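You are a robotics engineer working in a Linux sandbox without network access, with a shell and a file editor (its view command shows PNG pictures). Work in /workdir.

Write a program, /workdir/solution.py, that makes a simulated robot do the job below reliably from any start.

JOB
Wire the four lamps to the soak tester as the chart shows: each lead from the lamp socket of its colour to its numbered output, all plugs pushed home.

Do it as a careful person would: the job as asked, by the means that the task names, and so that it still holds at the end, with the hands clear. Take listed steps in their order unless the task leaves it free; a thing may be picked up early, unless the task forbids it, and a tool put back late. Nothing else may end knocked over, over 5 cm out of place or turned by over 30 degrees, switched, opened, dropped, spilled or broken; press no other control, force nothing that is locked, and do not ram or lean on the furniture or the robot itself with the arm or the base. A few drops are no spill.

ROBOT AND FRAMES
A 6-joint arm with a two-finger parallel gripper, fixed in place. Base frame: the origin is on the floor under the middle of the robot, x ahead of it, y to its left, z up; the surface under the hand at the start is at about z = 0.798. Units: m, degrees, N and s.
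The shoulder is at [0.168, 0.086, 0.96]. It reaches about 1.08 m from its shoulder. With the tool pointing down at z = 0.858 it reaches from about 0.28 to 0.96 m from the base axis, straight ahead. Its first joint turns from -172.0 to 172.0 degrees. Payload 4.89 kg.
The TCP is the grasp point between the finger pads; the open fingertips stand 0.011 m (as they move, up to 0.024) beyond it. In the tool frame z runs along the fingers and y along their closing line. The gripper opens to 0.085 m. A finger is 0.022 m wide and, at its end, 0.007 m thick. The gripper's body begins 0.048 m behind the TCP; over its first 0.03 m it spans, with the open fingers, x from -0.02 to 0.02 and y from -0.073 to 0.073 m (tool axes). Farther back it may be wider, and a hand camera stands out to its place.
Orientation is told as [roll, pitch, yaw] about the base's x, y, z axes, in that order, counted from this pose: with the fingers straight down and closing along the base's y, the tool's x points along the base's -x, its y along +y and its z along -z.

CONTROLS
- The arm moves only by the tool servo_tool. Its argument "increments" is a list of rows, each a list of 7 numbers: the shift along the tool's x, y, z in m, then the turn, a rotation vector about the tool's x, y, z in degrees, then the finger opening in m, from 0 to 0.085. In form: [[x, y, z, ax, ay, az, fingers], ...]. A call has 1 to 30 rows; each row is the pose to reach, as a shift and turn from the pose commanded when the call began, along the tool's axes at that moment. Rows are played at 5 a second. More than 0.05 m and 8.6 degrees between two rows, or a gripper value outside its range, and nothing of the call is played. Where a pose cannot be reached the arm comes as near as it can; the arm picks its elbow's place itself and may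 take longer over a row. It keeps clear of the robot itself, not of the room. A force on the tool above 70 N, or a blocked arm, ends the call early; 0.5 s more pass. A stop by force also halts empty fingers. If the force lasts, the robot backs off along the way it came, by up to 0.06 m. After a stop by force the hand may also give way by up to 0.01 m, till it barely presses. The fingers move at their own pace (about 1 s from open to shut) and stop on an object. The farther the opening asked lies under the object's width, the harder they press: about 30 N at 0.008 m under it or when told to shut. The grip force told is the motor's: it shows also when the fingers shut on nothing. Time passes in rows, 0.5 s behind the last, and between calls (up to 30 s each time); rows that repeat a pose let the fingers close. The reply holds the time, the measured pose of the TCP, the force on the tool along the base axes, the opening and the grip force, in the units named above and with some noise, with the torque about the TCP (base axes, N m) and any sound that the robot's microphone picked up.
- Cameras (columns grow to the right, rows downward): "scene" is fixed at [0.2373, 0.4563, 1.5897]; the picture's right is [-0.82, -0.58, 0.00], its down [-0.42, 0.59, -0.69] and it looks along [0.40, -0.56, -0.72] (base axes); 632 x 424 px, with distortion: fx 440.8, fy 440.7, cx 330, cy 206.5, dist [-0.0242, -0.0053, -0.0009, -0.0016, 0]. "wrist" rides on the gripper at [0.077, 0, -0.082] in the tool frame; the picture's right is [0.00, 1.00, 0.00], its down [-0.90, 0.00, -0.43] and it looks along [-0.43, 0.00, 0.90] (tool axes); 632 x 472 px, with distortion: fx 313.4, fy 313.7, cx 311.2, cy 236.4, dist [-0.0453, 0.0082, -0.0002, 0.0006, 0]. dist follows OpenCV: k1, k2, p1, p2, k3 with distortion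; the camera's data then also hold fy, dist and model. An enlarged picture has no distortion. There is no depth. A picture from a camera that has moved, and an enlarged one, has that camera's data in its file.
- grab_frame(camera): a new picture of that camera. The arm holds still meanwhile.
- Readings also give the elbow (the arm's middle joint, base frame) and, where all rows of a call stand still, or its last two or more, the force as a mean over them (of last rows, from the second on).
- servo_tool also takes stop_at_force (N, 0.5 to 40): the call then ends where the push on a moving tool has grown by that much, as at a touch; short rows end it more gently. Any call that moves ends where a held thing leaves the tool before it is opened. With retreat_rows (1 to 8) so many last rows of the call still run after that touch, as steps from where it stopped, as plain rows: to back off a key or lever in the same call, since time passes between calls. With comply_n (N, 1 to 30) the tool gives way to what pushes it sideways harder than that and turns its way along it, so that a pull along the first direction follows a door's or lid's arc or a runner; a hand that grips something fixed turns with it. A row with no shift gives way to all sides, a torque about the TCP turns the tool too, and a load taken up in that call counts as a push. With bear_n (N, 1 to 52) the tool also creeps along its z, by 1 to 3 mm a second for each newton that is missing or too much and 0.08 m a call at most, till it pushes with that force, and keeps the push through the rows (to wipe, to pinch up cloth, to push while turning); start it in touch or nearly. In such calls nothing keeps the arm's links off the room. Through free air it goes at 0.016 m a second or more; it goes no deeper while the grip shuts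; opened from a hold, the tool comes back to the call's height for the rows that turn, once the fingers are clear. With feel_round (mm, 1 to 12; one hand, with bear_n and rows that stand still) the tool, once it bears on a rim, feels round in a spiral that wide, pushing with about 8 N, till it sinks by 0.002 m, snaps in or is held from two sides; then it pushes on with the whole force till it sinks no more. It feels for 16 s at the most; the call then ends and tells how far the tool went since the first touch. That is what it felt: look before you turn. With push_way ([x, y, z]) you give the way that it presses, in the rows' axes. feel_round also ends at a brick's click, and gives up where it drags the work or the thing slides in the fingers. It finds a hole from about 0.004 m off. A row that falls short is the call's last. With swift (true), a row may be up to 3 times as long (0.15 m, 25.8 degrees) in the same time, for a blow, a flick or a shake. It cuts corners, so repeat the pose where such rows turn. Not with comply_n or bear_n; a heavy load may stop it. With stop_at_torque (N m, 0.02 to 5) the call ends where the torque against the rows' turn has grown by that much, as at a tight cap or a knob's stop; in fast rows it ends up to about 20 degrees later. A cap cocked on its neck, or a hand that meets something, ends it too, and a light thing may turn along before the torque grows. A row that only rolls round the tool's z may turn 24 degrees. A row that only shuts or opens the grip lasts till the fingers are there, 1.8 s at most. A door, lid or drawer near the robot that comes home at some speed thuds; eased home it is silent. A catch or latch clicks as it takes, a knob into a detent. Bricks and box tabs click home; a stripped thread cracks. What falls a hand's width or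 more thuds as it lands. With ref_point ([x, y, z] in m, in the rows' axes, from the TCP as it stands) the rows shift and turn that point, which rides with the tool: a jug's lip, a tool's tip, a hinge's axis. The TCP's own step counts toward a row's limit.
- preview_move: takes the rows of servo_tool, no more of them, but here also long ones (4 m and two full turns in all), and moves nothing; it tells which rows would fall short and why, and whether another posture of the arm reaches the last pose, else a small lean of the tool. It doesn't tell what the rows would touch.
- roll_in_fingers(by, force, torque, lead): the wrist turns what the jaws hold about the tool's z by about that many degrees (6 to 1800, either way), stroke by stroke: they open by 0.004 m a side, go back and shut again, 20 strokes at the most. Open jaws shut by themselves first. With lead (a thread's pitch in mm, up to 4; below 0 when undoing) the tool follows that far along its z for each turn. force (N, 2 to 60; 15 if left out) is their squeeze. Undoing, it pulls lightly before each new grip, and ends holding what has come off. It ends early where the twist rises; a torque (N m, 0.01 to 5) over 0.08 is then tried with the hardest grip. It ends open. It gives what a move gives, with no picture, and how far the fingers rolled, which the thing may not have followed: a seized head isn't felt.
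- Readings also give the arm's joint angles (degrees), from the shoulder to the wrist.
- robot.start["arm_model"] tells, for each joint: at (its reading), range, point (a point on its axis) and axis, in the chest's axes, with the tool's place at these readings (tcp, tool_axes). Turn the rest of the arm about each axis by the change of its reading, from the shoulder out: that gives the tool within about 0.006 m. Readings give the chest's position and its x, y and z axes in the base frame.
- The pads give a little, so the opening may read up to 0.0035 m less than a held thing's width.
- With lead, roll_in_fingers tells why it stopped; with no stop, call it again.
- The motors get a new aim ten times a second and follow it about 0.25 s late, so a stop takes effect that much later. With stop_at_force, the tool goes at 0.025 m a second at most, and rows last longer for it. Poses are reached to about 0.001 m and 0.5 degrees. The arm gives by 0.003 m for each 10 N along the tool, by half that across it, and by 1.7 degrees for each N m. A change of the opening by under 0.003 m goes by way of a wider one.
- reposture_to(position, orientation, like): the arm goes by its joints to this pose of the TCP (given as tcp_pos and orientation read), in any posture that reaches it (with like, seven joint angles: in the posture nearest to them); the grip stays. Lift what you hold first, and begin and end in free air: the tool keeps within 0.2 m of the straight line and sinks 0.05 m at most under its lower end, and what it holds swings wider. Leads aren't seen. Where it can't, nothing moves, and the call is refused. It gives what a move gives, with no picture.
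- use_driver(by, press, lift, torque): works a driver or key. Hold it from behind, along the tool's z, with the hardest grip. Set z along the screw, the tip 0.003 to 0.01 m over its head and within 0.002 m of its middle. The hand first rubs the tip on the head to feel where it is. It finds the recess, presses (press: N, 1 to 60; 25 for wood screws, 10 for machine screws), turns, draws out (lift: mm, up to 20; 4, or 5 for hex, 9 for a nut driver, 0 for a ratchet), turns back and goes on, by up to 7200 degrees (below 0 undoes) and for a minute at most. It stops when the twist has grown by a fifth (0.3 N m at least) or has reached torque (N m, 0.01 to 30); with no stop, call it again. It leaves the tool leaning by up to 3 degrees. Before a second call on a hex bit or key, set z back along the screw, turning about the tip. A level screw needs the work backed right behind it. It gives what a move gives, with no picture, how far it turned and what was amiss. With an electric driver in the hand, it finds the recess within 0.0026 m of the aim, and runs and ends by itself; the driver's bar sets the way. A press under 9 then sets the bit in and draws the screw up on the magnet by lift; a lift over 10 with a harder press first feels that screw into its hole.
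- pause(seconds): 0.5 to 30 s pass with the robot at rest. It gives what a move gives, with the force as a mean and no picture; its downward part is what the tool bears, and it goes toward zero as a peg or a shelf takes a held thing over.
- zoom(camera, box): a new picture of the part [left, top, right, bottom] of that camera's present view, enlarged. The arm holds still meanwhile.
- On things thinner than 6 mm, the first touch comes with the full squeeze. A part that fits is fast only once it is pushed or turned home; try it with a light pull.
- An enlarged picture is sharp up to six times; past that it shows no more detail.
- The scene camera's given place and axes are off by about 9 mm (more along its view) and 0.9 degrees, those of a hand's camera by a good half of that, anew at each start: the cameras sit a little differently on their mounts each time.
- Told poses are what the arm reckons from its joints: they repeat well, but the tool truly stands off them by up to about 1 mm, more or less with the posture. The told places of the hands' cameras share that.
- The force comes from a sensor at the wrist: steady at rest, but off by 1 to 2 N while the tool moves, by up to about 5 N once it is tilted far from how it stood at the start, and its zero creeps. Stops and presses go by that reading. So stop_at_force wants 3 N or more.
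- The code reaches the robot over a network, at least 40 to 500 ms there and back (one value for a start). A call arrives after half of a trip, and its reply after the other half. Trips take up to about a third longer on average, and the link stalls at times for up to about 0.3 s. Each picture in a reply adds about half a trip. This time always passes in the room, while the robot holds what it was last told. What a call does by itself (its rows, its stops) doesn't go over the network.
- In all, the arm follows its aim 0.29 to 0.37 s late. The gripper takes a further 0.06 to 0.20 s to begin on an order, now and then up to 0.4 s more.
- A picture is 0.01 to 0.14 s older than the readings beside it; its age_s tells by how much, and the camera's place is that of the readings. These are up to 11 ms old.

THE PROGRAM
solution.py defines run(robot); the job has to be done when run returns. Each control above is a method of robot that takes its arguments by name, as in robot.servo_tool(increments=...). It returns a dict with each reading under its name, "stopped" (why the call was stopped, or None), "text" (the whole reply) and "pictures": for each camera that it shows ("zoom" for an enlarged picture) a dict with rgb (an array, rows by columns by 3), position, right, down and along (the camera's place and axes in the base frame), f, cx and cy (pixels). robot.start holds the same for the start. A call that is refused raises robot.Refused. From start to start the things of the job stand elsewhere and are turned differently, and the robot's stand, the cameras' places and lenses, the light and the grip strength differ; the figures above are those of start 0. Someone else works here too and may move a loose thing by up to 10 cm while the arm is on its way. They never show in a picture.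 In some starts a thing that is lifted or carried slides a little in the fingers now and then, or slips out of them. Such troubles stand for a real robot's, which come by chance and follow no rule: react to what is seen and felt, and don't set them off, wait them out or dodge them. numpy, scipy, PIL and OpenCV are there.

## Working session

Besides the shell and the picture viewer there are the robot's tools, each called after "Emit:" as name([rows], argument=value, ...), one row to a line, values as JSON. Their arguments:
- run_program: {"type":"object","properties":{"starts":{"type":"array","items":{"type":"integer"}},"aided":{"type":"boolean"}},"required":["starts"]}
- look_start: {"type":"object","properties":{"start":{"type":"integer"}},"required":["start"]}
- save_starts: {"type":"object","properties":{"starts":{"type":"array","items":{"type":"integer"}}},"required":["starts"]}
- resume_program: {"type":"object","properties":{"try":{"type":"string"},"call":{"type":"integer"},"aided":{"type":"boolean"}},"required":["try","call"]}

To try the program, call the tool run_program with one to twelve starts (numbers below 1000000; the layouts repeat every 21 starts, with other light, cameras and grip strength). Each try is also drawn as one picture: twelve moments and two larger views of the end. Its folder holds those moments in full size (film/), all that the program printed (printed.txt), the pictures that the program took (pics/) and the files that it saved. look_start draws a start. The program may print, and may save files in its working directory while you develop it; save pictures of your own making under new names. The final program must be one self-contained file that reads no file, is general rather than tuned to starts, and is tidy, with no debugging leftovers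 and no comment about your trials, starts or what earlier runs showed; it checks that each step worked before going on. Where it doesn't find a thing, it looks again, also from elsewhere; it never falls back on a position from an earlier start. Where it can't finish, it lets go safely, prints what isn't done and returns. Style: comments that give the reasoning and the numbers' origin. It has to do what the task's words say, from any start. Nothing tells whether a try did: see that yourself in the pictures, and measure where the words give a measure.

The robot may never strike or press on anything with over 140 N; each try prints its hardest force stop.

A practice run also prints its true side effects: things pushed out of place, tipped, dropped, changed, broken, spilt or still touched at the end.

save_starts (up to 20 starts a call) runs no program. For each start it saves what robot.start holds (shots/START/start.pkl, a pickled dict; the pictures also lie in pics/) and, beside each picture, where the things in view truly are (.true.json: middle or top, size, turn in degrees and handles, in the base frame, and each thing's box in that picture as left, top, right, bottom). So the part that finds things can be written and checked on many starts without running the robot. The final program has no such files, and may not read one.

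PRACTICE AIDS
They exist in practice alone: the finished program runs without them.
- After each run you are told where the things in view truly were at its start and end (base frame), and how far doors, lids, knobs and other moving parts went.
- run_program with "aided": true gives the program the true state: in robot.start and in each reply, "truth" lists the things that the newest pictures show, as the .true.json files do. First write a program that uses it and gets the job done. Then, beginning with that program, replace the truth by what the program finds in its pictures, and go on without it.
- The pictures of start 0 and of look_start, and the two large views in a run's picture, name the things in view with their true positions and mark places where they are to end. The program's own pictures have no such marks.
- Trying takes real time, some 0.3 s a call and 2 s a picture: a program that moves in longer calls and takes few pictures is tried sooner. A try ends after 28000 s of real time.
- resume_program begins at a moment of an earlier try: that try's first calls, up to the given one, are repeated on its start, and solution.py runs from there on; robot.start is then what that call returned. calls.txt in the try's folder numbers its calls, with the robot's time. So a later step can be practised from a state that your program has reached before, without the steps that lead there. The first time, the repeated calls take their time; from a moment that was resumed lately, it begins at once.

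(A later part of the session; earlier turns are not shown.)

```bash
cd /workdir; sed -n 285,430p src/g_job.py
```

```text
        for place in places:
            views = [self.picture(place, heading, slant, 0.33, 0.16) for heading, slant in ((0, 8), (-90, 30), (0, 38))]
            _, plugs, cords = self.loose_things(views[0], colour)
            # Only a cord that lies flat shows at the same place from all sides.  Those among
            # the sockets belong to leads that are plugged in.
            x, y, _ = fixture.local(cords).T
            flat = np.min([view.sample(colour, cords, 0.0) for view in views], axis=0) > PURE[colour]
            points = cords[flat & ((x < -0.05) | (np.abs(y) > 0.255))][::5]
            pose = self.bench.pinch(points[np.argsort(np.linalg.norm(points - place, axis=1))], plugs, cords)
            log("cords", len(cords), len(points), pose and fixture.local(pose[0]))  # DEV
            if pose is None:
                continue
            if abs(fixture.local(place)[1]) > 0.255:
                self.note_lanes(pose[0], cords)
            (p, r), arm.opening = pose, PINCH
            self.travel(p + 0.06 * UP, r)
            arm.move([(p + 0.03 * UP, r)], rest=1)
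            if arm.feel(p - 0.003 * UP, r, 4) and arm.p[2] > p[2] + 0.003:
                raise Trouble("the fingers landed on something")
            arm.move([(arm.p + 0.0005 * UP, r)])
            arm.grip(0.0)
            log("pinched", arm.width, arm.p - p, arm.force)  # DEV
            if not self.has_anything():
                raise Trouble("the fingers missed the cord")
            self.held = Plug([0, 0, TIP_Z], [1, 0, 0])
            self.lay_out()
            return True
        return False

    def fetch(self, socket):
        """Take a loose lead of the socket's colour by one of its plugs.  Where no plug has room
        round it, a lead is first moved by its cord."""
        colour = self.colour(socket)
        if self.strayed:  # it must not stay on the lamps, to be taken for another lead's free end
            if self.fetch_from_lamps(socket):
                return
            self.move_by_cord(colour, [self.fixture.at([-0.11, y, STRIP_Z]) for y in (0.12, -0.12)])
        if not (self.fetch_from_table(socket)
                or self.move_by_cord(colour, self.table_places(colour)) and self.fetch_from_table(socket)):
            self.strayed = True  # so the next try searches the lamps too
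            raise Trouble(f"no loose {colour} lead can be had")

    # ---- laying the free end

    def landing(self, socket, tries):
        """Where to let the free end down.  The cord draws it a fifth of the way to the output's column."""
        x, aside = self.LANDINGS[tries % len(self.LANDINGS)]
        column = SOCKETS[socket, 1]
        lamp = min(LAMP_Y, key=lambda y: abs(y - column))
        return self.fixture.at([x, lamp + aside - 0.2 * (column - lamp), STRIP_Z])

    def descent(self, target, hang, socket, final, heading):
        """Stations of the held plug.  It stands the free one on the target and circles down about it
        at the lead's length, so that the free one tips over after it and is never pushed."""
        mouth = self.fixture.sockets[socket]
        down, end = target + (PLUG_HALF + PIN - 0.002) * UP - hang, mouth + 0.06 * UP
        first = unit(down - target)
        sweep = turn_of(turn_onto(first, unit(end - target)))
        circle = [target + radius * turn(sweep * share) @ first
                  for share, radius in ((0.25, 0.243), (0.5, 0.248), (0.75, 0.25))]
        # The plug's back leans towards the target, so the cord falls that way, clear of the hand.
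        tilt = np.cross(UP, level(target - mouth))
        swivel = turn_of(turn_onto(level(final[:, 2]), self.fixture.heading(heading)))
        return [(place, turn(tilt * lean) @ turn(swivel * share) @ final)
                for place, lean, share in zip([down, *circle, end], (32, 32, 30, 25, 0), (1, 1, 1, 0.5, 0))]

    def lay(self, socket, tries):
        """Lift the lead clear, let its free end down on a lamp, and go on to the socket."""
        arm, fixture, centre = self.arm, self.fixture, self.held.centre
        # A board that stands close leaves the upper arm little room, so the end may have to land further on.
        for final, further, turned in itertools.product(self.plugging_axes(socket), (0, 0.015, 0.03, 0.05), (0, 15, -15)):
            target, heading = self.landing(socket, tries) + further * fixture.x, self.HANG_HEADING + turned
            hang = 0.055 * fixture.heading(heading - 30) - 0.21 * UP  # about here hangs the free plug, from the held one
            stations = self.descent(target, hang, socket, final, heading)
            if self.hoist(np.r_[stations[0][0][:2], fixture.pose[2] + self.CARRY_Z], stations):
                break
        else:
            raise Trouble("no clear way to lift the lead")
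        log("laying", further, turned, fixture.local(final[:, 2] + fixture.pose[:3]))  # DEV
        arm.rest(6.0)  # the swing takes this long to die away
        if not self.has_plug():
            raise Trouble("the plug has slipped")
        (down, _), *circle = self.descent(target, self.hanging(self.colour(socket), hang), socket, final, heading)
        if not self.bench.clear([(down, arm.aim_r), *circle], centre, margin=0.0):
            (down, _), *circle = stations
        arm.glide([down + 0.02 * UP, down], centre, step=0.012)
        arm.move(circle, centre, step=0.02)

    def hoist(self, above, then):
        """Raise the held lead until it hangs free, and take its plug across to a place from which
        that can follow the stations `then`.  False if there is no such way."""
        arm, fixture, centre, r = self.arm, self.fixture, self.held.centre, then[0][1]
        start, end = (arm.aim_p + 0.03 * UP, arm.aim_r), (above - r @ centre, r)
        q, q_end, onward = arm.joints_along([start]), arm.model.solve(*end), arm.rows(then, centre, start=end)
        if q is None or q_end is None or not self.bench.passable(onward, q_end, 0.002):
            return False
        y, z = fixture.local(arm.aim_p)[1], fixture.local(above)[2]
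        for x in (-0.09, -0.04, 0.02, 0.08):
            for inward in (0.0, 0.5, 1.0):  # it must hang before it comes to the board's edge
                top = fixture.at([x, y - inward * (y - np.clip(y, -0.29, 0.29)), z])
                rising = arm.swing(top - r @ centre, r, start, q[0])
                if rising and self.bench.clear([start, *rising, end, *onward], margin=0.002):
                    arm.move([(*start, 0.015), *rising], step=0.03)
                    arm.glide([above], centre)
                    return True
        return False

    def hanging(self, colour, hang):
        """Where the free plug hangs, from the held one; `hang` if it is not to be seen."""
        held = self.held.placed(self.arm.p, self.arm.r).centre
        view = self.camera.zoom(held + hang, 0.06)
        sockets = [self.bench.plug_in(socket) for socket in range(16)]
        for pixel, half_width in sorted(thick_spots(view, colour), key=lambda spot: -spot[1]):
            ray = view.rays(pixel)[0]
            guess = view.p + ray * (held[2] + hang[2] - view.p[2]) / ray[2]
            if (0.7 < half_width / (PLUG_R * view.scale(guess)) < 1.3 and not in_line(view, ray, sockets)
                    and np.linalg.norm(guess - held - hang) < 0.05):
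                plug = fit_plug([view], colour, Plug(guess, -UP), reach=0.005, slack=(0.004, 5.0))
                return (plug.centre if plug.support > 0.6 else guess) - held
        return hang

    def carry_to(self, socket, anchor):
        """Take the second end to its socket, over the arches of the leads already there."""
        arm, r = self.arm, self.plugging_axes(socket)[0]
        here, mouth = self.held.placed(arm.aim_p, arm.aim_r).centre, self.fixture.sockets[socket]
        slack = here + 0.03 * UP + 0.015 * level(self.fixture.sockets[anchor] - here)
        top = mouth + 0.11 * UP - 0.03 * level(r[:, 2])
        self.go([(slack, arm.aim_r, 0.015), (top, r)], self.held.centre, step=0.025)
        self.stand_off(socket)

    def stand_off(self, socket):
        """Come down short of the socket.  Going on level from there, the hand pushes other
        cords aside, where from above it would press them down and catch them under the plug."""
        r, hover = self.arm.aim_r, self.fixture.sockets[socket] + self.HOVER * UP
        for back in (0.035, 0.02, 0.0):
            stations = [(hover - back * level(r[:, 2]), r)]
            if self.bench.clear(stations + [(hover, r)], self.held.tip, margin=0.001):
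                return self.arm.move(stations, self.held.tip, step=0.025)

    # ---- plugging in

    def plugging_axes(self, socket):
        """All tool axes that get the held plug home, or else far enough in to stand for a fresh grip."""
        for depth in (PIN, 0.006):
            options = list(self.bench.plugging_axes(self.held, socket, depth))
            if options:
```

```bash
cd /workdir; cat src/f_plan.py; cat src/b_arm.py
```

```text
# ---------------------------------------------------------------- planning

# A plug lies flat and goes in upright, so it is gripped at a slant, from behind.  The
# fingers stay behind its front face, and the camera stays clear of the bench both ways.
SLANT, BITE, OPEN = 40.0, 0.0068, 0.028
PINCH = 0.018  # the opening for taking a cord
BACK_OFF = 0.04  # the last look at a plug is taken this far back along the fingers


class Grip:
    """A way to hold a plug.  `back` points from its axis to the camera's side; `bite` is how
    far the fingertips reach past the axis.  With `skew` the closing fingers turn the plug."""

    def __init__(self, plug, back, slant=SLANT, bite=BITE, skew=0.0):
        self.seen, self.opening = plug, OPEN + 0.0005 * abs(skew)
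        pin = turn(back * skew) @ plug.pin
        self.plug = Plug(plug.along(-0.005) + 0.005 * pin, pin)
        cos, sin = np.cos(np.radians(slant)), np.sin(np.radians(slant))
        x, z = pin * sin + back * cos, pin * cos - back * sin
        self.r = np.c_[x, np.cross(z, x), z]
        corner = self.plug.along(PLUG_HALF - 0.003 - 2 * FINGER_HALF * sin) - back * bite
        self.p = corner - self.r @ [-FINGER_HALF, 0, TIP_Z]
        self.held = self.plug.seen_from(self.p, self.r)
        self.cost = 0.0

    def backed(self, distance):
        return self.p - distance * self.r[:, 2], self.r


# Ways to grip as (cost, roll about the plug, slant, bite, skew), the firmest first.
GRIPS = sorted((abs(roll) / 12 + abs(slant - SLANT) / 6 + (BITE - bite) * 700 + abs(skew) / 9,
                roll, slant, bite, skew)
               for roll in (0, -7, 7, *range(-165, -14, 15), *range(15, 181, 15))
               for slant in (SLANT, 43, 46, 49, 35, 30, 24)
               for bite in (BITE, 0.0058, 0.0048, 0.0038, 0.0028)
               for skew in ((0, -10, 10, -20, 20, -30, 30) if abs(roll) < 10 else (0,)))


def upright(held, heading):
    """Tool axes that point the held plug down, with the fingers along the heading."""
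    across = unit(UP - held.pin[2] * held.pin)
    return np.c_[-UP, heading, np.cross(-UP, heading)] @ np.array([held.pin, across, np.cross(held.pin, across)])


class Bench:
    """What stands on the bench, and the moves that keep clear of it."""

    def __init__(self, arm, fixture, chart=None):
        self.arm, self.fixture, self.chart = arm, fixture, chart
        self.seated = set()  # sockets that hold a plug

    def plug_in(self, socket):
        return Plug(self.fixture.sockets[socket] + PLUG_HALF * UP, -UP)

    def gap(self, p, r, opening, q=None, plugs=(), besides=None):
        """The least distance of the hand, and with q of the wrist too, from the things."""
        balls = hand_balls(round(opening, 3))
        centres, radii = p + balls[:, :3] @ r.T, balls[:, 3]
        if q is not None:
            wrist = self.arm.model.balls(q)
            centres, radii = np.vstack([centres, wrist[:, :3]]), np.r_[radii, wrist[:, 3]]
        distance = self.fixture.distance(centres)
        if self.chart is not None:  # its place is known to a centimetre
            distance = np.minimum(distance, self.chart.distance(centres) - 0.012)
        for plug in [*plugs, *(self.plug_in(s) for s in self.seated - {besides})]:
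            distance = np.minimum(distance, segment_distance(centres, plug.along(0.01), plug.along(-0.018)) - PLUG_R)
        return float((distance - radii).min())

    def among_leads(self, p, r):
        """Whether the hand is down where the arches of plugged leads stand."""
        balls = hand_balls(OPEN)
        x, y, z = self.fixture.local(p + balls[:, :3] @ r.T).T
        return any(np.any((np.hypot(x - SOCKETS[s, 0], y - SOCKETS[s, 1]) < 0.06 + balls[:, 3])
                          & (z < 0.11 + balls[:, 3])) for s in self.seated)

    def passable(self, poses, q, margin):
        """Whether the arm can follow the poses from joint angles q and keep a margin."""
        joints = self.arm.joints_along(poses, q)
        return joints is not None and all(self.gap(p, r, max(OPEN, self.arm.opening), q) >= margin
                                          for (p, r), q in zip(poses, joints))

    def clear(self, stations, point=np.zeros(3), margin=0.003):
        """Whether a path from here can be taken.  Out of a tight place, it need only not get tighter."""
        arm = self.arm
        here = self.gap(arm.aim_p, arm.aim_r, max(OPEN, arm.opening), arm.q)
        poses = arm.rows(stations, point)
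        return self.passable(poses, arm.q, min(margin, here - 0.001)) and arm.allows(poses)

    def route(self, p, r):
        """Stations to a pose with an empty hand: up, across and down."""
        arm = self.arm
        if arm.model.solve(p, r) is None:
            return None
        for mind_leads in (True, False):
            for height in (0.06, 0.11, 0.16, 0.22):
                for inward in (0.0, 0.06):  # far out, the arm cannot rise without drawing in
                    ends = []
                    for place, rot in ((arm.aim_p, arm.aim_r), (p, r)):
                        rise = max(0.0, self.fixture.pose[2] + height - place[2])
                        ends.append((place + rise * UP + min(inward, rise) * level(arm.model.points[0] - place), rot))
                    risen = arm.joints_along(arm.rows(ends[:1]))
                    across = risen and arm.swing(*ends[1], start=ends[0], q=risen[-1])
                    poses = across and arm.rows(across, start=ends[0])
                    if (poses and self.passable(poses, risen[-1], 0.01)
                            and not (mind_leads and any(self.among_leads(*pose) for pose in poses))
                            and self.clear([ends[0], *across, (p, r)], margin=0.001)):
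                        return [ends[0], *across, (p, r)]
        return None

    def plugging_axes(self, held, socket, depth=PIN):
        """Tool axes for pushing the held plug this deep into a socket, the best first.  At a lamp
        socket the hand leans over the lamps.  At the tester it leans along the row, over the outputs
        that are still free, so that the cord can trail off sideways to the lamps."""
        for degrees in (0, -12, 12, -25, 25, -40, 40) if socket < 8 else (-68, -60, -76, -50, -84, -40, -25, 0):
            r = upright(held, self.fixture.heading(degrees))
            p = self.fixture.sockets[socket] - depth * UP - r @ held.tip
            q = self.arm.model.solve(p, r)
            if (q is not None and self.gap(p, r, OPEN, q, besides=socket) > 0.001
                    and self.arm.joints_along([(p + 0.05 * UP, r), (p - 0.06 * r[:, 2], r)], q) is not None):
                yield r

    def within_reach(self, grip):
        """Whether the arm can come to a grip and lift from it, with a little to spare."""
        model, behind = self.arm.model, grip.backed(BACK_OFF)[0]
        q = model.solve(grip.p, grip.r)
        poses = [(p, grip.r) for p in (grip.p, (grip.p + behind) / 2, behind, behind + 0.05 * UP, grip.p + 0.03 * UP)]
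        joints = q is not None and self.arm.joints_along(poses, q)
        return bool(joints) and all(model.margin(q) > 2 and self.gap(*pose, grip.opening, q) > 0.0012
                                    for pose, q in zip(poses, joints))

    def grips(self, plug, socket, plugs=(), cords=np.zeros((0, 3))):
        """The grips on a plug that can be made and suit the socket, the best first.
        `plugs` and the points on `cords` are things that the fingers must not land on."""
        top = UP - plug.pin[2] * plug.pin
        top = unit(top) if np.linalg.norm(top) > 0.2 else unit(np.cross(plug.pin, self.fixture.y))
        cords = cords[np.linalg.norm(cords - plug.centre, axis=1) < 0.04]
        suits, reached = {}, {}
        for cost, roll, slant, bite, skew in GRIPS:
            if abs(roll) > 50 and abs(plug.pin[2]) < 0.5:
                continue
            grip = Grip(plug, turn(plug.pin * roll) @ top, slant, bite, skew)
            if not (reached.get((roll, slant, skew), True) and suits.get((slant, bite), True)):
                continue
            x, y, z = ((cords - grip.p) @ grip.r).T
            if np.any((np.abs(x) < FINGER_HALF + CORD_R) & (z < TIP_Z + CORD_R)
                      & (np.abs(y) < grip.opening / 2 + 0.0085)):
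                continue
            # 1.4 mm at the round model of a fingertip is 0.6 mm at its true corner.
            if any(self.gap(*grip.backed(d), grip.opening, None, plugs) < 0.0014
                   for d in (0.0, 0.012, 0.025, BACK_OFF)):
                continue
            if (roll, slant, skew) not in reached:
                reached[roll, slant, skew] = self.within_reach(grip)
            if (slant, bite) not in suits:
                suits[slant, bite] = next(self.plugging_axes(grip.held, socket), None) is not None
            if reached[roll, slant, skew] and suits[slant, bite]:
                grip.cost = cost
                yield grip

    def pinch(self, points, plugs, cords):
        """The tool pose that takes a flat-lying cord from above, at the first of the points where
        there is room, or None.  `cords` holds the points of all cords nearby, this one too."""
        for point in points:
            near = cords[np.linalg.norm(cords - point, axis=1) < 0.009]
            middle = np.r_[near.mean(0)[:2], point[2]]
            along = level(np.linalg.svd((near - middle) * [1, 1, 0], full_matrices=False)[2][0] + 1e-9)
            across = np.cross(UP, along)
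            x, y = np.abs((cords - middle) @ np.c_[along, across]).T
            if len(near) < 20 or np.any((x < FINGER_HALF + CORD_R) & (y > 0.005) & (y < PINCH / 2 + 0.009)):
                continue
            p = middle + (TIP_Z - CORD_R) * UP  # the fingertips on the surface
            for r in (np.c_[along, -across, -UP], np.c_[-along, across, -UP]):
                q = self.arm.model.solve(p, r) if self.gap(p + 0.002 * UP, r, PINCH, None, plugs) > 0.001 else None
                if q is not None and self.arm.model.follow(q, p + 0.06 * UP, r) is not None:
                    return p, r
        return None


# ---------------------------------------------------------------- the arm

class Kinematics:
    """The arm's model, used to see beforehand whether a move can be made."""

    def __init__(self, start):
        model = start["arm_model"]
        self.used = [i for i, axis in enumerate(model["axis"]) if np.any(axis)]
        chest, axes = np.array(start["chest position"]), np.array(start["chest axes"])
        self.at = np.array(model["at"])[self.used]
        self.low, self.high = np.array(model["range"])[self.used].T
        self.points = chest + np.array(model["point"])[self.used] @ axes
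        self.axes = unit(np.array(model["axis"])[self.used] @ axes)
        self.tcp = chest + np.array(model["tcp"]) @ axes
        self.tool = Rotation.from_matrix((np.array(model["tool_axes"]) @ axes).T).as_matrix()

    def forward(self, q):
        """TCP, tool axes, and each joint's point and axis at joint angles q."""
        rot, shift = np.eye(3), np.zeros(3)
        points, axes = np.empty((6, 3)), np.empty((6, 3))
        for i, step in enumerate(turn(self.axes * (q - self.at)[:, None])):
            points[i], axes[i] = rot @ self.points[i] + shift, rot @ self.axes[i]
            rot = rot @ step
            shift = points[i] - rot @ self.points[i]
        return rot @ self.tcp + shift, rot @ self.tool, points, axes

    def follow(self, q, position, rot):
        """Joint angles for a pose, reached from q; None if it is too near a limit."""
        q = np.array(q, float)
        least = 0.0 if self.margin(q) > 0 else self.margin(q) - 1  # an arm at a limit may leave it
        for _ in range(40):
            p, r, points, axes = self.forward(q)
            error = np.r_[position - p, np.radians(turn_of(rot @ r.T))]
            if np.abs(error).max() < 5e-4:
                return q if self.margin(q) > least else None
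            jacobian = np.vstack([np.cross(axes, p - points).T, axes.T])
            step = jacobian.T @ np.linalg.solve(jacobian @ jacobian.T + 1e-4 * np.eye(6), error)
            q += np.degrees(step) * min(1.0, 0.4 / np.abs(step).max())
        return None

    def margin(self, q):
        """Degrees to spare.  The model is good to 6 mm only, so the elbow stays 18 degrees
        bent; the wrist stays 20 degrees off its singular posture.  The last two terms keep
        the upper arm off the robot's body, whose outline was mapped with preview_move."""
        return min((q - self.low).min() - 6, (self.high - q).min() - 6, q[2] - 18, q[4] - 20, 160 - q[4],
                   q[0] + 105.5 + 0.6 * max(0.0, q[1] - 22), q[1] + 14 + 0.55 * max(0.0, 48 - q[0]))

    def solve(self, position, rot):
        """Joint angles for a pose in the posture of the start, whatever the way there."""
        wrist = position - 0.24 * rot[:, 2] - self.points[0]
        bearing = np.degrees(np.arctan2(wrist[1], wrist[0]) - np.arcsin(
            min(0.9, 0.134 / np.hypot(wrist[0], wrist[1]))))  # 0.134: the wrist's side offset
        q = np.array([bearing, 20.0, 90.0, 110.0, 90.0, 0.0])
        _, r, _, axes = self.forward(q)
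        twist = turn_of(turn_onto(rot[:, 2], r[:, 2]) @ rot @ r.T) @ axes[5]
        for spin in (twist, twist - 360 * np.sign(twist)):
            q[5] = spin
            found = self.follow(q, position, rot) if abs(spin) < 230 else None
            if found is not None and self.margin(found) > 0:
                return found
        return None

    def balls(self, q):
        """Balls (x, y, z, radius) round the forearm's end and the wrist joints."""
        _, _, points, axes = self.forward(q)
        elbow, first, second, flange = points[2:]
        third = flange - 0.1 * axes[5]  # where the last two axes cross
        forearm = [first + 0.3 * (elbow - first), first, first + 0.35 * (first - second)]
        wrist = [(first + second) / 2, second + 0.3 * (second - third), second, (second + third) / 2,
                 *(third + along * axes[5] for along in (-0.03, 0.0, 0.05, 0.1, 0.15))]
        return np.c_[forearm + wrist, [0.075] * len(forearm) + [0.052] * len(wrist)]


@functools.lru_cache
def hand_balls(opening):
    """Balls (x, y, z, radius) in tool axes that fill the hand and its camera,
    after the given finger sizes and pictures of the linkage."""
    half = opening / 2
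    balls = [[0, 0, -0.095, 0.042], [0, 0, -0.13, 0.042], [0, 0, -0.16, 0.042],
             [0, 0, -0.07, 0.026], [-0.04, 0, -0.115, 0.018],
             [0.082, 0, -0.093, 0.021], [0.055, 0, -0.11, 0.015]]
    for side in (-1, 1):
        for x in (-0.009, 0.0, 0.009):
            balls += [[x, side * (half + y), TIP_Z - 0.002, 0.002] for y in (0.002, 0.005)]
            balls += [[x * 0.8, side * (half + 0.004), TIP_Z - z, 0.004] for z in (0.009, 0.018)]
        for x in (-0.006, 0.006):
            balls += [[x, side * (half + 0.006), -0.004, 0.006],
                      [x, side * (half + 0.011), -0.019, 0.008],
                      [x, side * (half + 0.025), -0.028, 0.008],
                      [x * 2, side * (half / 2 + 0.012), -0.042, 0.009]]
        balls += [[0, side * (half * 0.75 + 0.034), -0.041, 0.01],
                  [0, side * (half * 0.5 + 0.044), -0.055, 0.01],
                  [0, side * (half * 0.2 + 0.056), -0.07, 0.011],
                  [0, side * 0.044, -0.078, 0.012]]
    return np.array(balls, float)


class Arm:
    """Moves the tool.  Rows count from the commanded pose, so that is kept here."""

    ROW_M, ROW_DEG, ROWS = 0.049, 8.4, 30  # just under servo_tool's limits

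    def __init__(self, robot):
        self.robot = robot
        self.model = Kinematics(robot.start)
        self.sounds = Counter()  # how often each sound was heard
        self.take(robot.start)
        self.aim_p, self.aim_r = self.p, self.r
        self.opening = min(robot.start["width"], 0.085)

    def take(self, reply):
        self.p = np.array(reply["tcp_pos"])
        self.r = Rotation.from_euler("xyz", reply["orientation"], degrees=True).as_matrix() @ TOOL_DOWN
        self.q = np.array(reply["joint angles"])[self.model.used]
        self.force = np.array(reply.get("mean force", reply["contact_force"]))
        self.width, self.time = reply["width"], reply["time_s"]
        self.stopped = reply["stopped"]
        for line in re.findall(r"heard: (.*)", reply["text"]):
            self.sounds.update(re.findall(r"snap|pop", line))

    def row(self, p, r):
        return [*map(float, self.aim_r.T @ (p - self.aim_p)), *map(float, turn_of(self.aim_r.T @ r)),
                float(self.opening)]

    def allows(self, poses):
        """Ask the robot whether it can follow the poses; the model does not show its stand."""
        stride = -(-len(poses) // self.ROWS)
        rows = np.array([self.row(p, r) for p, r in poses[::-stride][::-1]])
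        for last, spin in zip(rows[:, 3:6], rows[1:, 3:6]):
            if np.linalg.norm(spin - last) > 180:  # go on turning the same way past half a turn
                spin *= 1 - 360 / np.linalg.norm(spin)
        return "would fall short" not in self.robot.preview_move(increments=rows.tolist())

    def play(self, poses, **options):
        """Run the poses as rows; False if the robot ended them early."""
        while poses:
            rows = []
            for p, r in poses[:self.ROWS]:
                if rows and np.linalg.norm(rows[-1][3:6]) > 150:  # rotation vectors wrap at 180
                    break
                rows.append(self.row(p, r))
            reply = self.robot.servo_tool(increments=rows, **options)
            self.take(reply)
            if self.stopped or "out of reach" in reply["text"]:
                self.aim_p, self.aim_r = self.p, self.r
                self.stopped = self.stopped or "out of reach"
                return False
            self.aim_p, self.aim_r = poses[len(rows) - 1]
            poses = poses[len(rows):]
        return True

    def rows(self, stations, point=np.zeros(3), step=ROW_M, start=None):
        """Poses that take a point of the tool along straight lines.  A station is
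        (place, tool axes) or (place, tool axes, step)."""
        last_p, last_r = start or (self.aim_p, self.aim_r)
        poses = []
        for station in stations:
            place, rot = station[:2]
            origin, spin = last_p + last_r @ point, turn_of(last_r.T @ rot)
            angle = np.linalg.norm(spin)
            length = np.linalg.norm(place - origin) + np.radians(angle) * np.linalg.norm(point)
            count = int(np.ceil(max(length / (station[2:] or [step])[0], angle / self.ROW_DEG, 1e-6)))
            for t in np.arange(1, count + 1) / count:
                r = last_r @ turn(spin * t)
                poses.append((origin + (place - origin) * t - r @ point, r))
            last_p, last_r = poses[-1]
        return poses

    def joints_along(self, poses, q=None):
        """The joint angles at each pose, or None if the arm cannot follow them."""
        q, found = self.q if q is None else q, []
        for p, r in poses:
            q = self.model.follow(q, p, r)
            if q is None:
                return None
            found.append(q)
        return found

    def move(self, stations, point=np.zeros(3), step=ROW_M, rest=0):
        poses = self.rows(stations, point, step)
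        if not self.play(poses + poses[-1:] * rest):
            raise Trouble(f"a move ended early: {self.stopped}")

    def feel(self, p, r, force):
        """Go slowly towards a pose; whether the tool met something on the way."""
        poses = self.rows([(p, r)], step=0.005)
        return not self.play(poses + poses[-1:] * 2, stop_at_force=force)

    def glide(self, places, point, step=0.04):
        """Take a point of the tool through places without setting a hanging lead swinging:
        the path is averaged twice over the swing's period of 0.9 s, which is 4.5 rows."""
        path = np.array([p for p, _ in self.rows([(place, self.aim_r) for place in places], point, step)])
        period = np.array([0.25, 1, 1, 1, 1, 0.25]) / 4.5
        steps = convolve(np.diff(path, axis=0, prepend=[self.aim_p]), np.convolve(period, period)[:, None])
        self.move([(p, self.aim_r) for p in self.aim_p + np.cumsum(steps, axis=0)])

    def rest(self, seconds):
        self.take(self.robot.pause(seconds=seconds))

    def grip(self, opening):
        self.opening = opening
        self.play([(self.aim_p, self.aim_r)])

    def swing(self, p, r, start=None, q=None):
        """Stations to a pose.  They turn the tool the way the joints allow, which
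        may be the long way round, and bow in where the line leaves the reach."""
        from_p, from_r = start or (self.aim_p, self.aim_r)
        q = self.q if q is None else q
        goal = self.model.solve(p, r)
        if goal is None:
            return None
        options = [[(p, r)]]
        middle = [self.model.forward(q + (goal - q) * t)[:2] for t in (0.25, 0.5, 0.75)]
        options.append([(from_p + (p - from_p) * t, m[1]) for t, m in zip((0.25, 0.5, 0.75), middle)]
                       + [(p, r)])
        options.append([(np.maximum(m[0], [-9, -9, min(from_p[2], p[2])]), m[1]) for m in middle]
                       + [(p, r)])
        for stations in options:
            if self.joints_along(self.rows(stations, start=(from_p, from_r)), q) is not None:
                return stations
        return None
```

```bash
cd /workdir; cat src/c_view.py; cat dev/conf.py dev/debug.py dev/ed.py dev/ev.sh; cat tmp/i1.py
```

```text
# ---------------------------------------------------------------- pictures

def colour_cast(picture):
    """A camera's tint, from the greys that make up most of the room."""
    pixels = cv2.GaussianBlur(np.asarray(picture["rgb"], np.float32), (0, 0), 1.5).reshape(-1, 3)
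    grey = pixels.mean(1)
    plain = (grey > 70) & (pixels.max(1) < 245) & (np.ptp(pixels, axis=1) < 0.25 * grey)
    return np.median(pixels[plain] / grey[plain, None], axis=0) if plain.any() else np.ones(3)


class View:
    """A picture with its camera, in the base frame."""

    def __init__(self, picture, cast=np.ones(3), mount_error=np.zeros(6)):
        self.rgb = (np.asarray(picture["rgb"]) / cast).astype(np.float32)
        self.told_p = np.array(picture["position"], float)
        self.told_r = Rotation.from_matrix(
            np.c_[picture["right"], picture["down"], picture["along"]]).as_matrix()
        self.f = np.array([picture["f"], picture.get("fy") or picture["f"]], float)
        self.centre = np.array([picture["cx"], picture["cy"]], float)
        self.dist = np.array(picture.get("dist", np.zeros(5)), float)
        self.size = np.array(self.rgb.shape[1::-1])
        self.maps = {}
        self.correct(mount_error)

    def correct(self, mount_error):
        """Apply the camera's shift (m) and turn (degrees) on its mount."""
        self.p = self.told_p + self.told_r @ mount_error[:3]
        self.r = self.told_r @ turn(mount_error[3:])

    def project(self, points):
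        local = (np.asarray(points) - self.p) @ self.r
        # Points behind or far beside the camera are kept outside the picture.
        x, y = np.moveaxis(np.clip(local[..., :2] / np.maximum(local[..., 2:], 1e-6), -1.8, 1.8), -1, 0)
        k1, k2, p1, p2, k3 = self.dist
        r2 = x * x + y * y
        gain = 1 + r2 * (k1 + r2 * (k2 + r2 * k3))
        return self.centre + self.f * np.stack([x * gain + 2 * p1 * x * y + p2 * (r2 + 2 * x * x),
                                                y * gain + p1 * (r2 + 2 * y * y) + 2 * p2 * x * y], -1)

    def rays(self, pixels):
        flat = (np.asarray(pixels, float).reshape(-1, 1, 2) - self.centre) / self.f
        flat = cv2.undistortPoints(flat, np.eye(3), self.dist).reshape(-1, 2)
        return unit(np.c_[flat, np.ones(len(flat))]) @ self.r.T

    def scale(self, point):
        """Pixels per metre at a point."""
        return self.f[0] / max((point - self.p) @ self.r[:, 2], 1e-3)

    def shows(self, points, border=3):
        pixels = self.project(points)
        return np.all((pixels > border) & (pixels < self.size - border), axis=-1)

    def map(self, name):
        """'grey' is the mean of the channels and 'bright' the strongest.  'orange' and 'blue' tell how
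        pure that colour is, whatever the light: about 0.4 on the leads, under 0.1 on the bench."""
        if name not in self.maps:
            red, green, blue = np.moveaxis(cv2.GaussianBlur(self.rgb, (0, 0), 0.6), -1, 0)
            light = np.minimum(red + green + blue + 25, 450)  # capped, for whitish highlights
            if name == "grey":
                self.maps[name] = (red + green + blue) / 3
            elif name == "bright":
                self.maps[name] = np.max([red, green, blue], axis=0)
            elif name == "orange":  # the second term rules out the clamps' red
                self.maps[name] = np.minimum(red - blue, 5 * (green - blue)) / light
            else:
                self.maps[name] = (blue - red) / light
        return self.maps[name]

    def mask(self, colour, strictness=1.0):
        return (self.map(colour) > strictness * PURE[colour]).astype(np.uint8)

    def read(self, name, pixels, outside=np.nan):
        return map_coordinates(self.map(name), [pixels[..., 1], pixels[..., 0]], order=1, cval=outside)

    def sample(self, name, points, outside=np.nan):
        return self.read(name, self.project(points), outside)


PURE = {"orange": 0.24, "blue": 0.21}  # about half-way between a lead and its background
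COLOURS = ("orange", "blue")  # of the lamp sockets, alternating from lamp A on


class Camera:
    """The hand camera."""

    def __init__(self, robot, arm):
        self.robot, self.arm = robot, arm
        picture = robot.start["pictures"]["wrist"]
        self.cast, self.mount_error = colour_cast(picture), np.zeros(6)
        self.lens = View(picture)  # moved into tool axes, it tells where things will appear
        self.lens.told_p, self.lens.told_r = arm.r.T @ (self.lens.p - arm.p), arm.r.T @ self.lens.r
        self.lens.correct(self.mount_error)

    def look(self):
        return View(self.robot.grab_frame(camera="wrist")["pictures"]["wrist"], self.cast, self.mount_error)

    def zoom(self, point, radius):
        """An enlarged picture that shows at least this far round a point."""
        self.lens.correct(self.mount_error)
        local, size = self.arm.r.T @ (point - self.arm.p), self.lens.size
        share = np.clip(2 * radius * self.lens.scale(local) / size[1], 1 / 6, 1)  # sharp up to six times
        corner = np.clip(self.lens.project(local) - share * size / 2, 0, (1 - share) * size)
        reply = self.robot.zoom(camera="wrist", box=[int(v) for v in (*corner, *(corner + share * size))])
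        return View(reply["pictures"]["zoom"], self.cast, self.mount_error)

    def pose_for(self, target, heading, slant, distance):
        """The tool pose that looks at a target along a heading, `slant` degrees off the
        vertical.  It appears 15 degrees above the picture's middle, clear of the fingers."""
        side = np.cross(UP, heading)
        rot = turn(side * (10.5 - slant)) @ np.c_[heading, side, UP] @ TOOL_DOWN
        eye = target + distance * turn(-side * slant) @ UP
        return eye - rot @ self.lens.p, rot


def falling_edge(profiles, offsets):
    """Where each profile falls most steeply, and by how much it falls there."""
    slope = -gaussian_filter1d(profiles, 2.0, axis=-1, order=1, mode="nearest")
    index = np.arange(slope.shape[-1])
    near = np.abs(index - slope.argmax(-1)[..., None]) <= 6
    weight = np.clip(slope - 0.5 * slope.max(-1, keepdims=True), 0, None) * near
    return (weight * offsets).sum(-1) / (weight.sum(-1) + 1e-12), (slope * near).sum(-1)


# ---------------------------------------------------------------- the fixture

class Fixture:
    """The lamp board's place: its origin and its turn about the vertical."""

    def __init__(self, pose):
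        self.pose = np.array(pose, float)  # x, y, z, degrees
        self.r = turn(UP * self.pose[3])
        self.x, self.y = self.r[:, 0], self.r[:, 1]
        self.sockets = self.at(SOCKETS)

    def at(self, local):
        return self.pose[:3] + np.asarray(local, float) @ self.r.T

    def local(self, points):
        return (np.asarray(points) - self.pose[:3]) @ self.r

    def heading(self, degrees):
        return self.r @ turn(UP * degrees)[:, 0]

    def height(self, points):
        """Height of the table or fixture under the points."""
        x, y, _ = np.moveaxis(self.local(points)[..., None, :], -1, 0)
        over = (x > SOLIDS[:, 0]) & (x < SOLIDS[:, 1]) & (y > SOLIDS[:, 2]) & (y < SOLIDS[:, 3])
        return self.pose[2] + np.where(over, SOLIDS[:, 4], TABLE_Z).max(-1)

    def distance(self, points):
        """Distance of the points from table and fixture, below 0 inside."""
        x, y, z = np.moveaxis(self.local(points)[..., None, :], -1, 0)
        out = np.stack([np.maximum(SOLIDS[:, 0] - x, x - SOLIDS[:, 1]),
                        np.maximum(SOLIDS[:, 2] - y, y - SOLIDS[:, 3]), z - SOLIDS[:, 4]])
        return (np.linalg.norm(np.maximum(out, 0), axis=0) + np.minimum(out.max(0), 0)).min(-1)

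    def resting_place(self, origin, ray, radius):
        """Where on a ray a round thing of this radius would lie."""
        far = (self.pose[2] + TABLE_Z + radius - origin[2]) / min(ray[2], -0.2)
        points = origin + np.linspace(0.3, 1, 150)[:, None] * far * ray
        down = points[:, 2] - radius <= self.height(points)
        return points[down.argmax() if down.any() else -1]


CIRCLE = np.array([[np.cos(a), np.sin(a), 0] for a in np.arange(48) * np.pi / 24])


def ring_profile(view, index, points):
    """A reading that is high on socket ring `index` and about 0.4 lower round it."""
    if index < 8:
        return view.sample(COLOURS[index % 2], points)
    return -0.4 * np.log(view.sample("grey", points) + 10)


def find_ring(view, index, guess, search):
    """The centre of a socket's ring near the guess and in the plane of the guess,
    or None.  A third of the ring may be hidden."""
    radius = RING_R[index]
    grid = np.linspace(-search, search, 2 * int(search / 0.0015) + 3)
    tries = guess + np.array([[x, y, 0] for x in grid for y in grid])
    step = (ring_profile(view, index, tries[:, None] + CIRCLE[::2] * (radius - 0.002))
            - ring_profile(view, index, tries[:, None] + CIRCLE[::2] * (radius + 0.002)))
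    centre = tries[np.clip(np.nan_to_num(step), -0.2, 0.2).mean(1).argmax()]
    offsets = np.linspace(-0.0025, 0.0025, 31)
    for _ in range(2):
        profiles = ring_profile(view, index, centre + CIRCLE[:, None] * (radius + offsets)[:, None])
        edge, fall = falling_edge(np.nan_to_num(profiles), offsets)
        good = (fall > 0.08) & np.isfinite(profiles).all(1)
        design = np.c_[CIRCLE[:, :2], np.ones(len(CIRCLE))]
        for limit in (0.0015, 0.0008, 0.0005):
            if good.sum() < 30:
                return None
            fit = np.linalg.lstsq(design[good], edge[good], rcond=None)[0]
            good &= np.abs(edge - design @ fit) < limit
        centre = centre + [fit[0], fit[1], 0]
    return centre if good.sum() >= 30 and abs(fit[2]) < 0.0012 else None


def ring_spots(view, colour, height):
    """Where patches the size of a lamp socket's ring lie, taken to be at this height."""
    spots = [np.full(3, np.inf)]
    for strictness in (1.0, 0.7, 0.45):  # glare and blur make some rings pale
        _, _, stats, centres = cv2.connectedComponentsWithStats(view.mask(colour, strictness))
        for (_, _, width, tall, pixels), ray in zip(stats[1:], view.rays(centres)[1:]):
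            place = view.p + ray * (height - view.p[2]) / min(ray[2], -0.1)
            area = pixels / view.scale(place) ** 2 * (ray @ view.r[:, 2]) / max(-ray[2], 0.1)
            # A ring's face measures 5.3 square centimetres.
            if (2.5e-4 < area < 12e-4 and pixels > 0.35 * width * tall
                    and np.linalg.norm(spots - place, axis=1).min() > 0.012):
                spots.append(place)
    return np.array(spots[1:]).reshape(-1, 3)


def find_fixture(view, height):
    """Look for the row of eight coloured rings in a picture.  Gives the fixture
    and how many rings agree.  `height` needs to be right to about 5 cm only."""
    spots = [ring_spots(view, colour, height) for colour in COLOURS]
    best = (0, 0.0, None)
    for orange in spots[0]:
        for blue in spots[1]:
            gap = np.linalg.norm(orange - blue)
            if not 0.8 * PITCH < gap < 1.2 * PITCH:
                continue
            for first, second in [(i, i + s) for i in (0, 2, 4, 6) for s in (1, -1) if i + s >= 0]:
                columns, places = [first, second], [orange, blue]
                for column in sorted(set(range(8)) - {first, second}, key=lambda c: abs(c - first)):
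                    slope, start = np.polyfit(columns, places, 1)
                    miss = np.linalg.norm(spots[column % 2] - start - slope * column, axis=1)
                    if miss.min() < 0.011:
                        columns.append(column)
                        places.append(spots[column % 2][miss.argmin()])
                if len(columns) < max(4, best[0]):
                    continue
                # The pitch as it appears tells the true height of the row.
                slope, start = np.polyfit(columns, places, 1)
                origin = view.p + (start + 3.5 * slope - view.p) * PITCH / np.linalg.norm(slope)
                fixture = Fixture([*origin, np.degrees(np.arctan2(slope[0], -slope[1]))])
                # The pale tester, not the dark board, must lie 8 cm behind the row.
                between = np.array([[x, y + 0.03, 0.0048] for x in (0.075, 0.085) for y in COLUMN_Y[1:]])
                pale = np.mean(view.sample("grey", fixture.at(between), 0.0)
                               - view.sample("grey", fixture.at(between * [0.45, 1, 0]), 0.0))
                if (len(columns), pale) > best[:2] and pale > 15:
                    best = (len(columns), pale, fixture)
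    return best[2], best[0]


def calibrate(views, fixture, mount_error):
    """Fit the fixture's place and the hand camera's mounting error to the socket
    rings in pictures from several sides.  Also gives the misfit in pixels."""
    fit = None
    for search in (0.012, 0.003):
        seen = []
        for view in views:
            view.correct(mount_error)
            rings = [(i, find_ring(view, i, fixture.sockets[i], search)) for i in range(16)]
            rings = [(i, view.project(ring)) for i, ring in rings if ring is not None]
            if len(rings) >= 4:
                seen.append((view, [i for i, _ in rings], np.array([pixel for _, pixel in rings])))
        if len(seen) < min(3, len(views)):
            raise Trouble("too few socket rings in view")

        def misfit(x):
            sockets = Fixture(x[:4]).sockets
            parts = [0.2 * x[4:] / [0.005, 0.005, 0.005, 0.6, 0.6, 0.6]]  # the stated mounting errors
            for view, which, pixels in seen:
                view.correct(x[4:])
                parts.append((view.project(sockets[which]) - pixels).ravel())
            return np.concatenate(parts)

        fit = least_squares(misfit, np.r_[fixture.pose, mount_error], loss="soft_l1", f_scale=0.4,
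                            x_scale=[1e-3] * 3 + [0.2] + [1e-3] * 3 + [0.2] * 3)
        fixture, mount_error = Fixture(fit.x[:4]), fit.x[4:]
    for view in views:
        view.correct(mount_error)
    return fixture, mount_error, float(np.median(np.abs(fit.fun[6:])))


TRACE_IN = ["wire", "pick", "take", "lay", "plug_in", "unplug", "set_down", "press_home", "move_by_cord", "lay_out", "inspect", "fetch_from_lamps"]
TRACE_OUT = ["hanging"]
Job.TIME_LIMIT = 1800


# ======== development tracing (not part of the final program)
import time as _time
np.set_printoptions(precision=3, suppress=True, linewidth=200)
_S = {"t": 0.0, "pics": 0, "calls": 0, "job": None, "t0": _time.time()}
def log(*a):
    _print(f"[{_S['t']:.0f}s c{_S['calls']} p{_S['pics']}]", *[round(x, 4) if isinstance(x, float) else x for x in a], file=_LOG, flush=True)
import builtins as _b
_print = _b.print; _LOG = open("log.txt", "w")
def print(*a): log("PRINT", *a); _S["last"] = a
class _Robot:
    def __init__(self, robot): self._r = robot; self.start = robot.start; self.Refused = robot.Refused
    def __getattr__(self, name):
        def call(**kw):
            reply = getattr(self._r, name)(**kw)
            _S["reply"] = reply if name != "preview_move" else _S.get("reply"); _S["calls"] += 1; _S["t"] = reply.get("time_s", _S["t"]); _S["pics"] += len(reply.get("pictures") or {})
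            if reply.get("stopped"): log("STOP", reply["stopped"])
            if "out of reach" in reply["text"]: log("REACH", [l for l in reply["text"].splitlines() if "reach" in l])
            if "would fall short" in reply: log("PREVIEW", reply["would fall short"][:150])
            for line in reply["text"].splitlines():
                if any(w in line for w in ("sound", "click", "thud", "heard")): log("SOUND", line[:200])
            return reply
        return call
def _show(x):
    f = _S["job"].fixture
    if isinstance(x, Grip): return f"Grip(c={f.local(x.plug.centre)} pin={x.plug.pin @ f.r} cost={x.cost:.1f} held={x.held.centre*1e3} {np.degrees(np.arccos(x.held.pin[2])):.0f})"
    if isinstance(x, Plug): return f"Plug(c={f.local(x.centre)} pin={x.pin @ f.r} s={x.support:.2f})"
    if isinstance(x, np.ndarray) and x.size > 9 or isinstance(x, View) or callable(x): return "."
    if isinstance(x, (list, tuple)): return "[" + " ".join(_show(y) for y in x) + "]"
    return str(x)
def truth_of(colour):
    f = _S["job"].fixture; out = []
    for t in _S["reply"].get("truth", []):
        c = f.local(t["centre"]) if "centre" in t else None
        if colour + " plug" in t["name"] and abs(c[1]) < 0.26 and np.linalg.norm(SOCKETS + [0, 0, 0.013] - c, axis=1).min() > 0.008:
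            out.append(f"TRUE c={c} yaw={(t['yaw'] - 90 - f.pose[3]) % 360:.0f} tilt={t['tilt']}")
    return out
def truth_near(c):
    f = _S["job"].fixture
    return [f"TRUE c={f.local(t['centre'])} yaw={(t['yaw'] - 90 - f.pose[3]) % 180:.0f} tilt={t['tilt']}" for t in _S["reply"].get("truth", []) if "plug" in t["name"] and np.linalg.norm(t["centre"] - c) < 0.03]
def _trace(name, result=False):
    inner = getattr(Job, name)
    def outer(self, *a, **k):
        _S["job"] = self
        if not result: log(">", name, *[_show(x) for x in a])
        out = inner(self, *a, **k)
        if result: log("<", name, _show(out))
        return out
    setattr(Job, name, outer)
for _n in TRACE_IN: _trace(_n)
for _n in TRACE_OUT: _trace(_n, True)
_read = Job.read
def _read2(self, v):
    _S["job"] = self
    log("CAL", list(np.round(self.fixture.pose, 5).tolist()), list(np.round(self.camera.mount_error, 5).tolist()), self.camera.cast.tolist())
    _read(self, v)
    log("CHART", self.wiring, self.fixture.local(self.bench.chart.origin), np.degrees(np.arcsin(self.bench.chart.r[:, 0] @ self.fixture.x)))
Job.read = _read2
_run = run
def run(robot):
    try: _run(_Robot(robot))
    finally: log("END real", round(_time.time() - _S["t0"])); _print(*_S.get("last", ""))
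def sub(f,a,b,n=1):
    s=open(f).read(); assert s.count(a)>=1,(f,a); assert n==0 or s.count(a)==n,(f,a,s.count(a)); open(f,'w').write(s.replace(a,b))
def cut(f,a,b,new=''):
    s=open(f).read(); i=s.index(a); j=s.index(b,i) if b else len(s); open(f,'w').write(s[:i]+new+s[j:])
A,B,C,D,E,F,G=['/workdir/src/'+n for n in ('a_head.py','b_arm.py','c_view.py','d_plug.py','e_chart.py','f_plan.py','g_job.py')]
#!/bin/bash
# ev.sh run from to : condensed events
awk -v a=$2 -v b=$3 '{t=substr($1,2)+0; if ($1 ~ /^\[[0-9]+s$/ && t>=a && t<=b) print}' /workdir/runs/$1/log.txt | grep -vE "$4] push|] ring|] table|> take|heard: snap$|] inspect|< hanging" | sed -E 's/ +/ /g; s/\[ /[/g; s/ \]/]/g; s/held=[^)]*\] /sl/; s/Plug//g; s/TRUE //g; s/\(the readings.*//' | cut -c1-${5:-170}
exec(open('/workdir/dev/lib.py').read())
LAST=[]
W={10:0, 8:1, 9:2, 12:3, 11:4, 14:5, 15:6, 13:7}
crops={k:[] for k in ("home","high","empty",None)}
for d in sorted(glob.glob('runs/019_*')+glob.glob('runs/023_*')):
    R=Run(d[5:]); ps=[int(p) for t,p in re.findall(r'\[(\d+)s c\d+ p(\d+)\] inspect',open(d+'/log.txt').read()) if int(t)<2300][:40]
    for n in ps:
        v=R.p(n)
        for s in range(16):
            m=R.fx.sockets[s]
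            if not v.shows(np.array([m,m+.032*UP]),25).all(): continue
            r=socket_shows(v,s,COLOURS[W.get(s,s)%2],m)
            u=v.project(m+.016*UP); k=v.scale(m)*.026
            M=np.array([[40/k,0,40-u[0]*40/k],[0,40/k,40-u[1]*40/k]])
            crops[r].append((cv2.warpAffine(bgr(v),M,(80,80)),f'{d[6:8]}.{d[14:]}:{n}/{s}'))
print(np.unique(np.round(np.array([x for x in LAST if x])*2e3)/2,return_counts=True))
print({k:len(v) for k,v in crops.items()})
pickle.dump(crops,open('tmp/crops.pkl','wb'))
rng=np.random.default_rng(0); rows=[]
for k,n in (("home",60),("high",20),("empty",60),(None,60)):
    c=crops[k]; c=[c[i] for i in rng.permutation(len(c))[:n]]; c+=[(np.zeros((80,80,3),np.uint8),'')]*(n-len(c))
    for im,l in c: cv2.putText(im,l,(0,8),0,.28,(0,255,0),1)
    rows+=[np.hstack([x[0] for x in c[i:i+20]]) for i in range(0,n,20)]+[np.full((8,1600,3),255,np.uint8)]
cv2.imwrite('tmp/m.png',np.vstack(rows))
```

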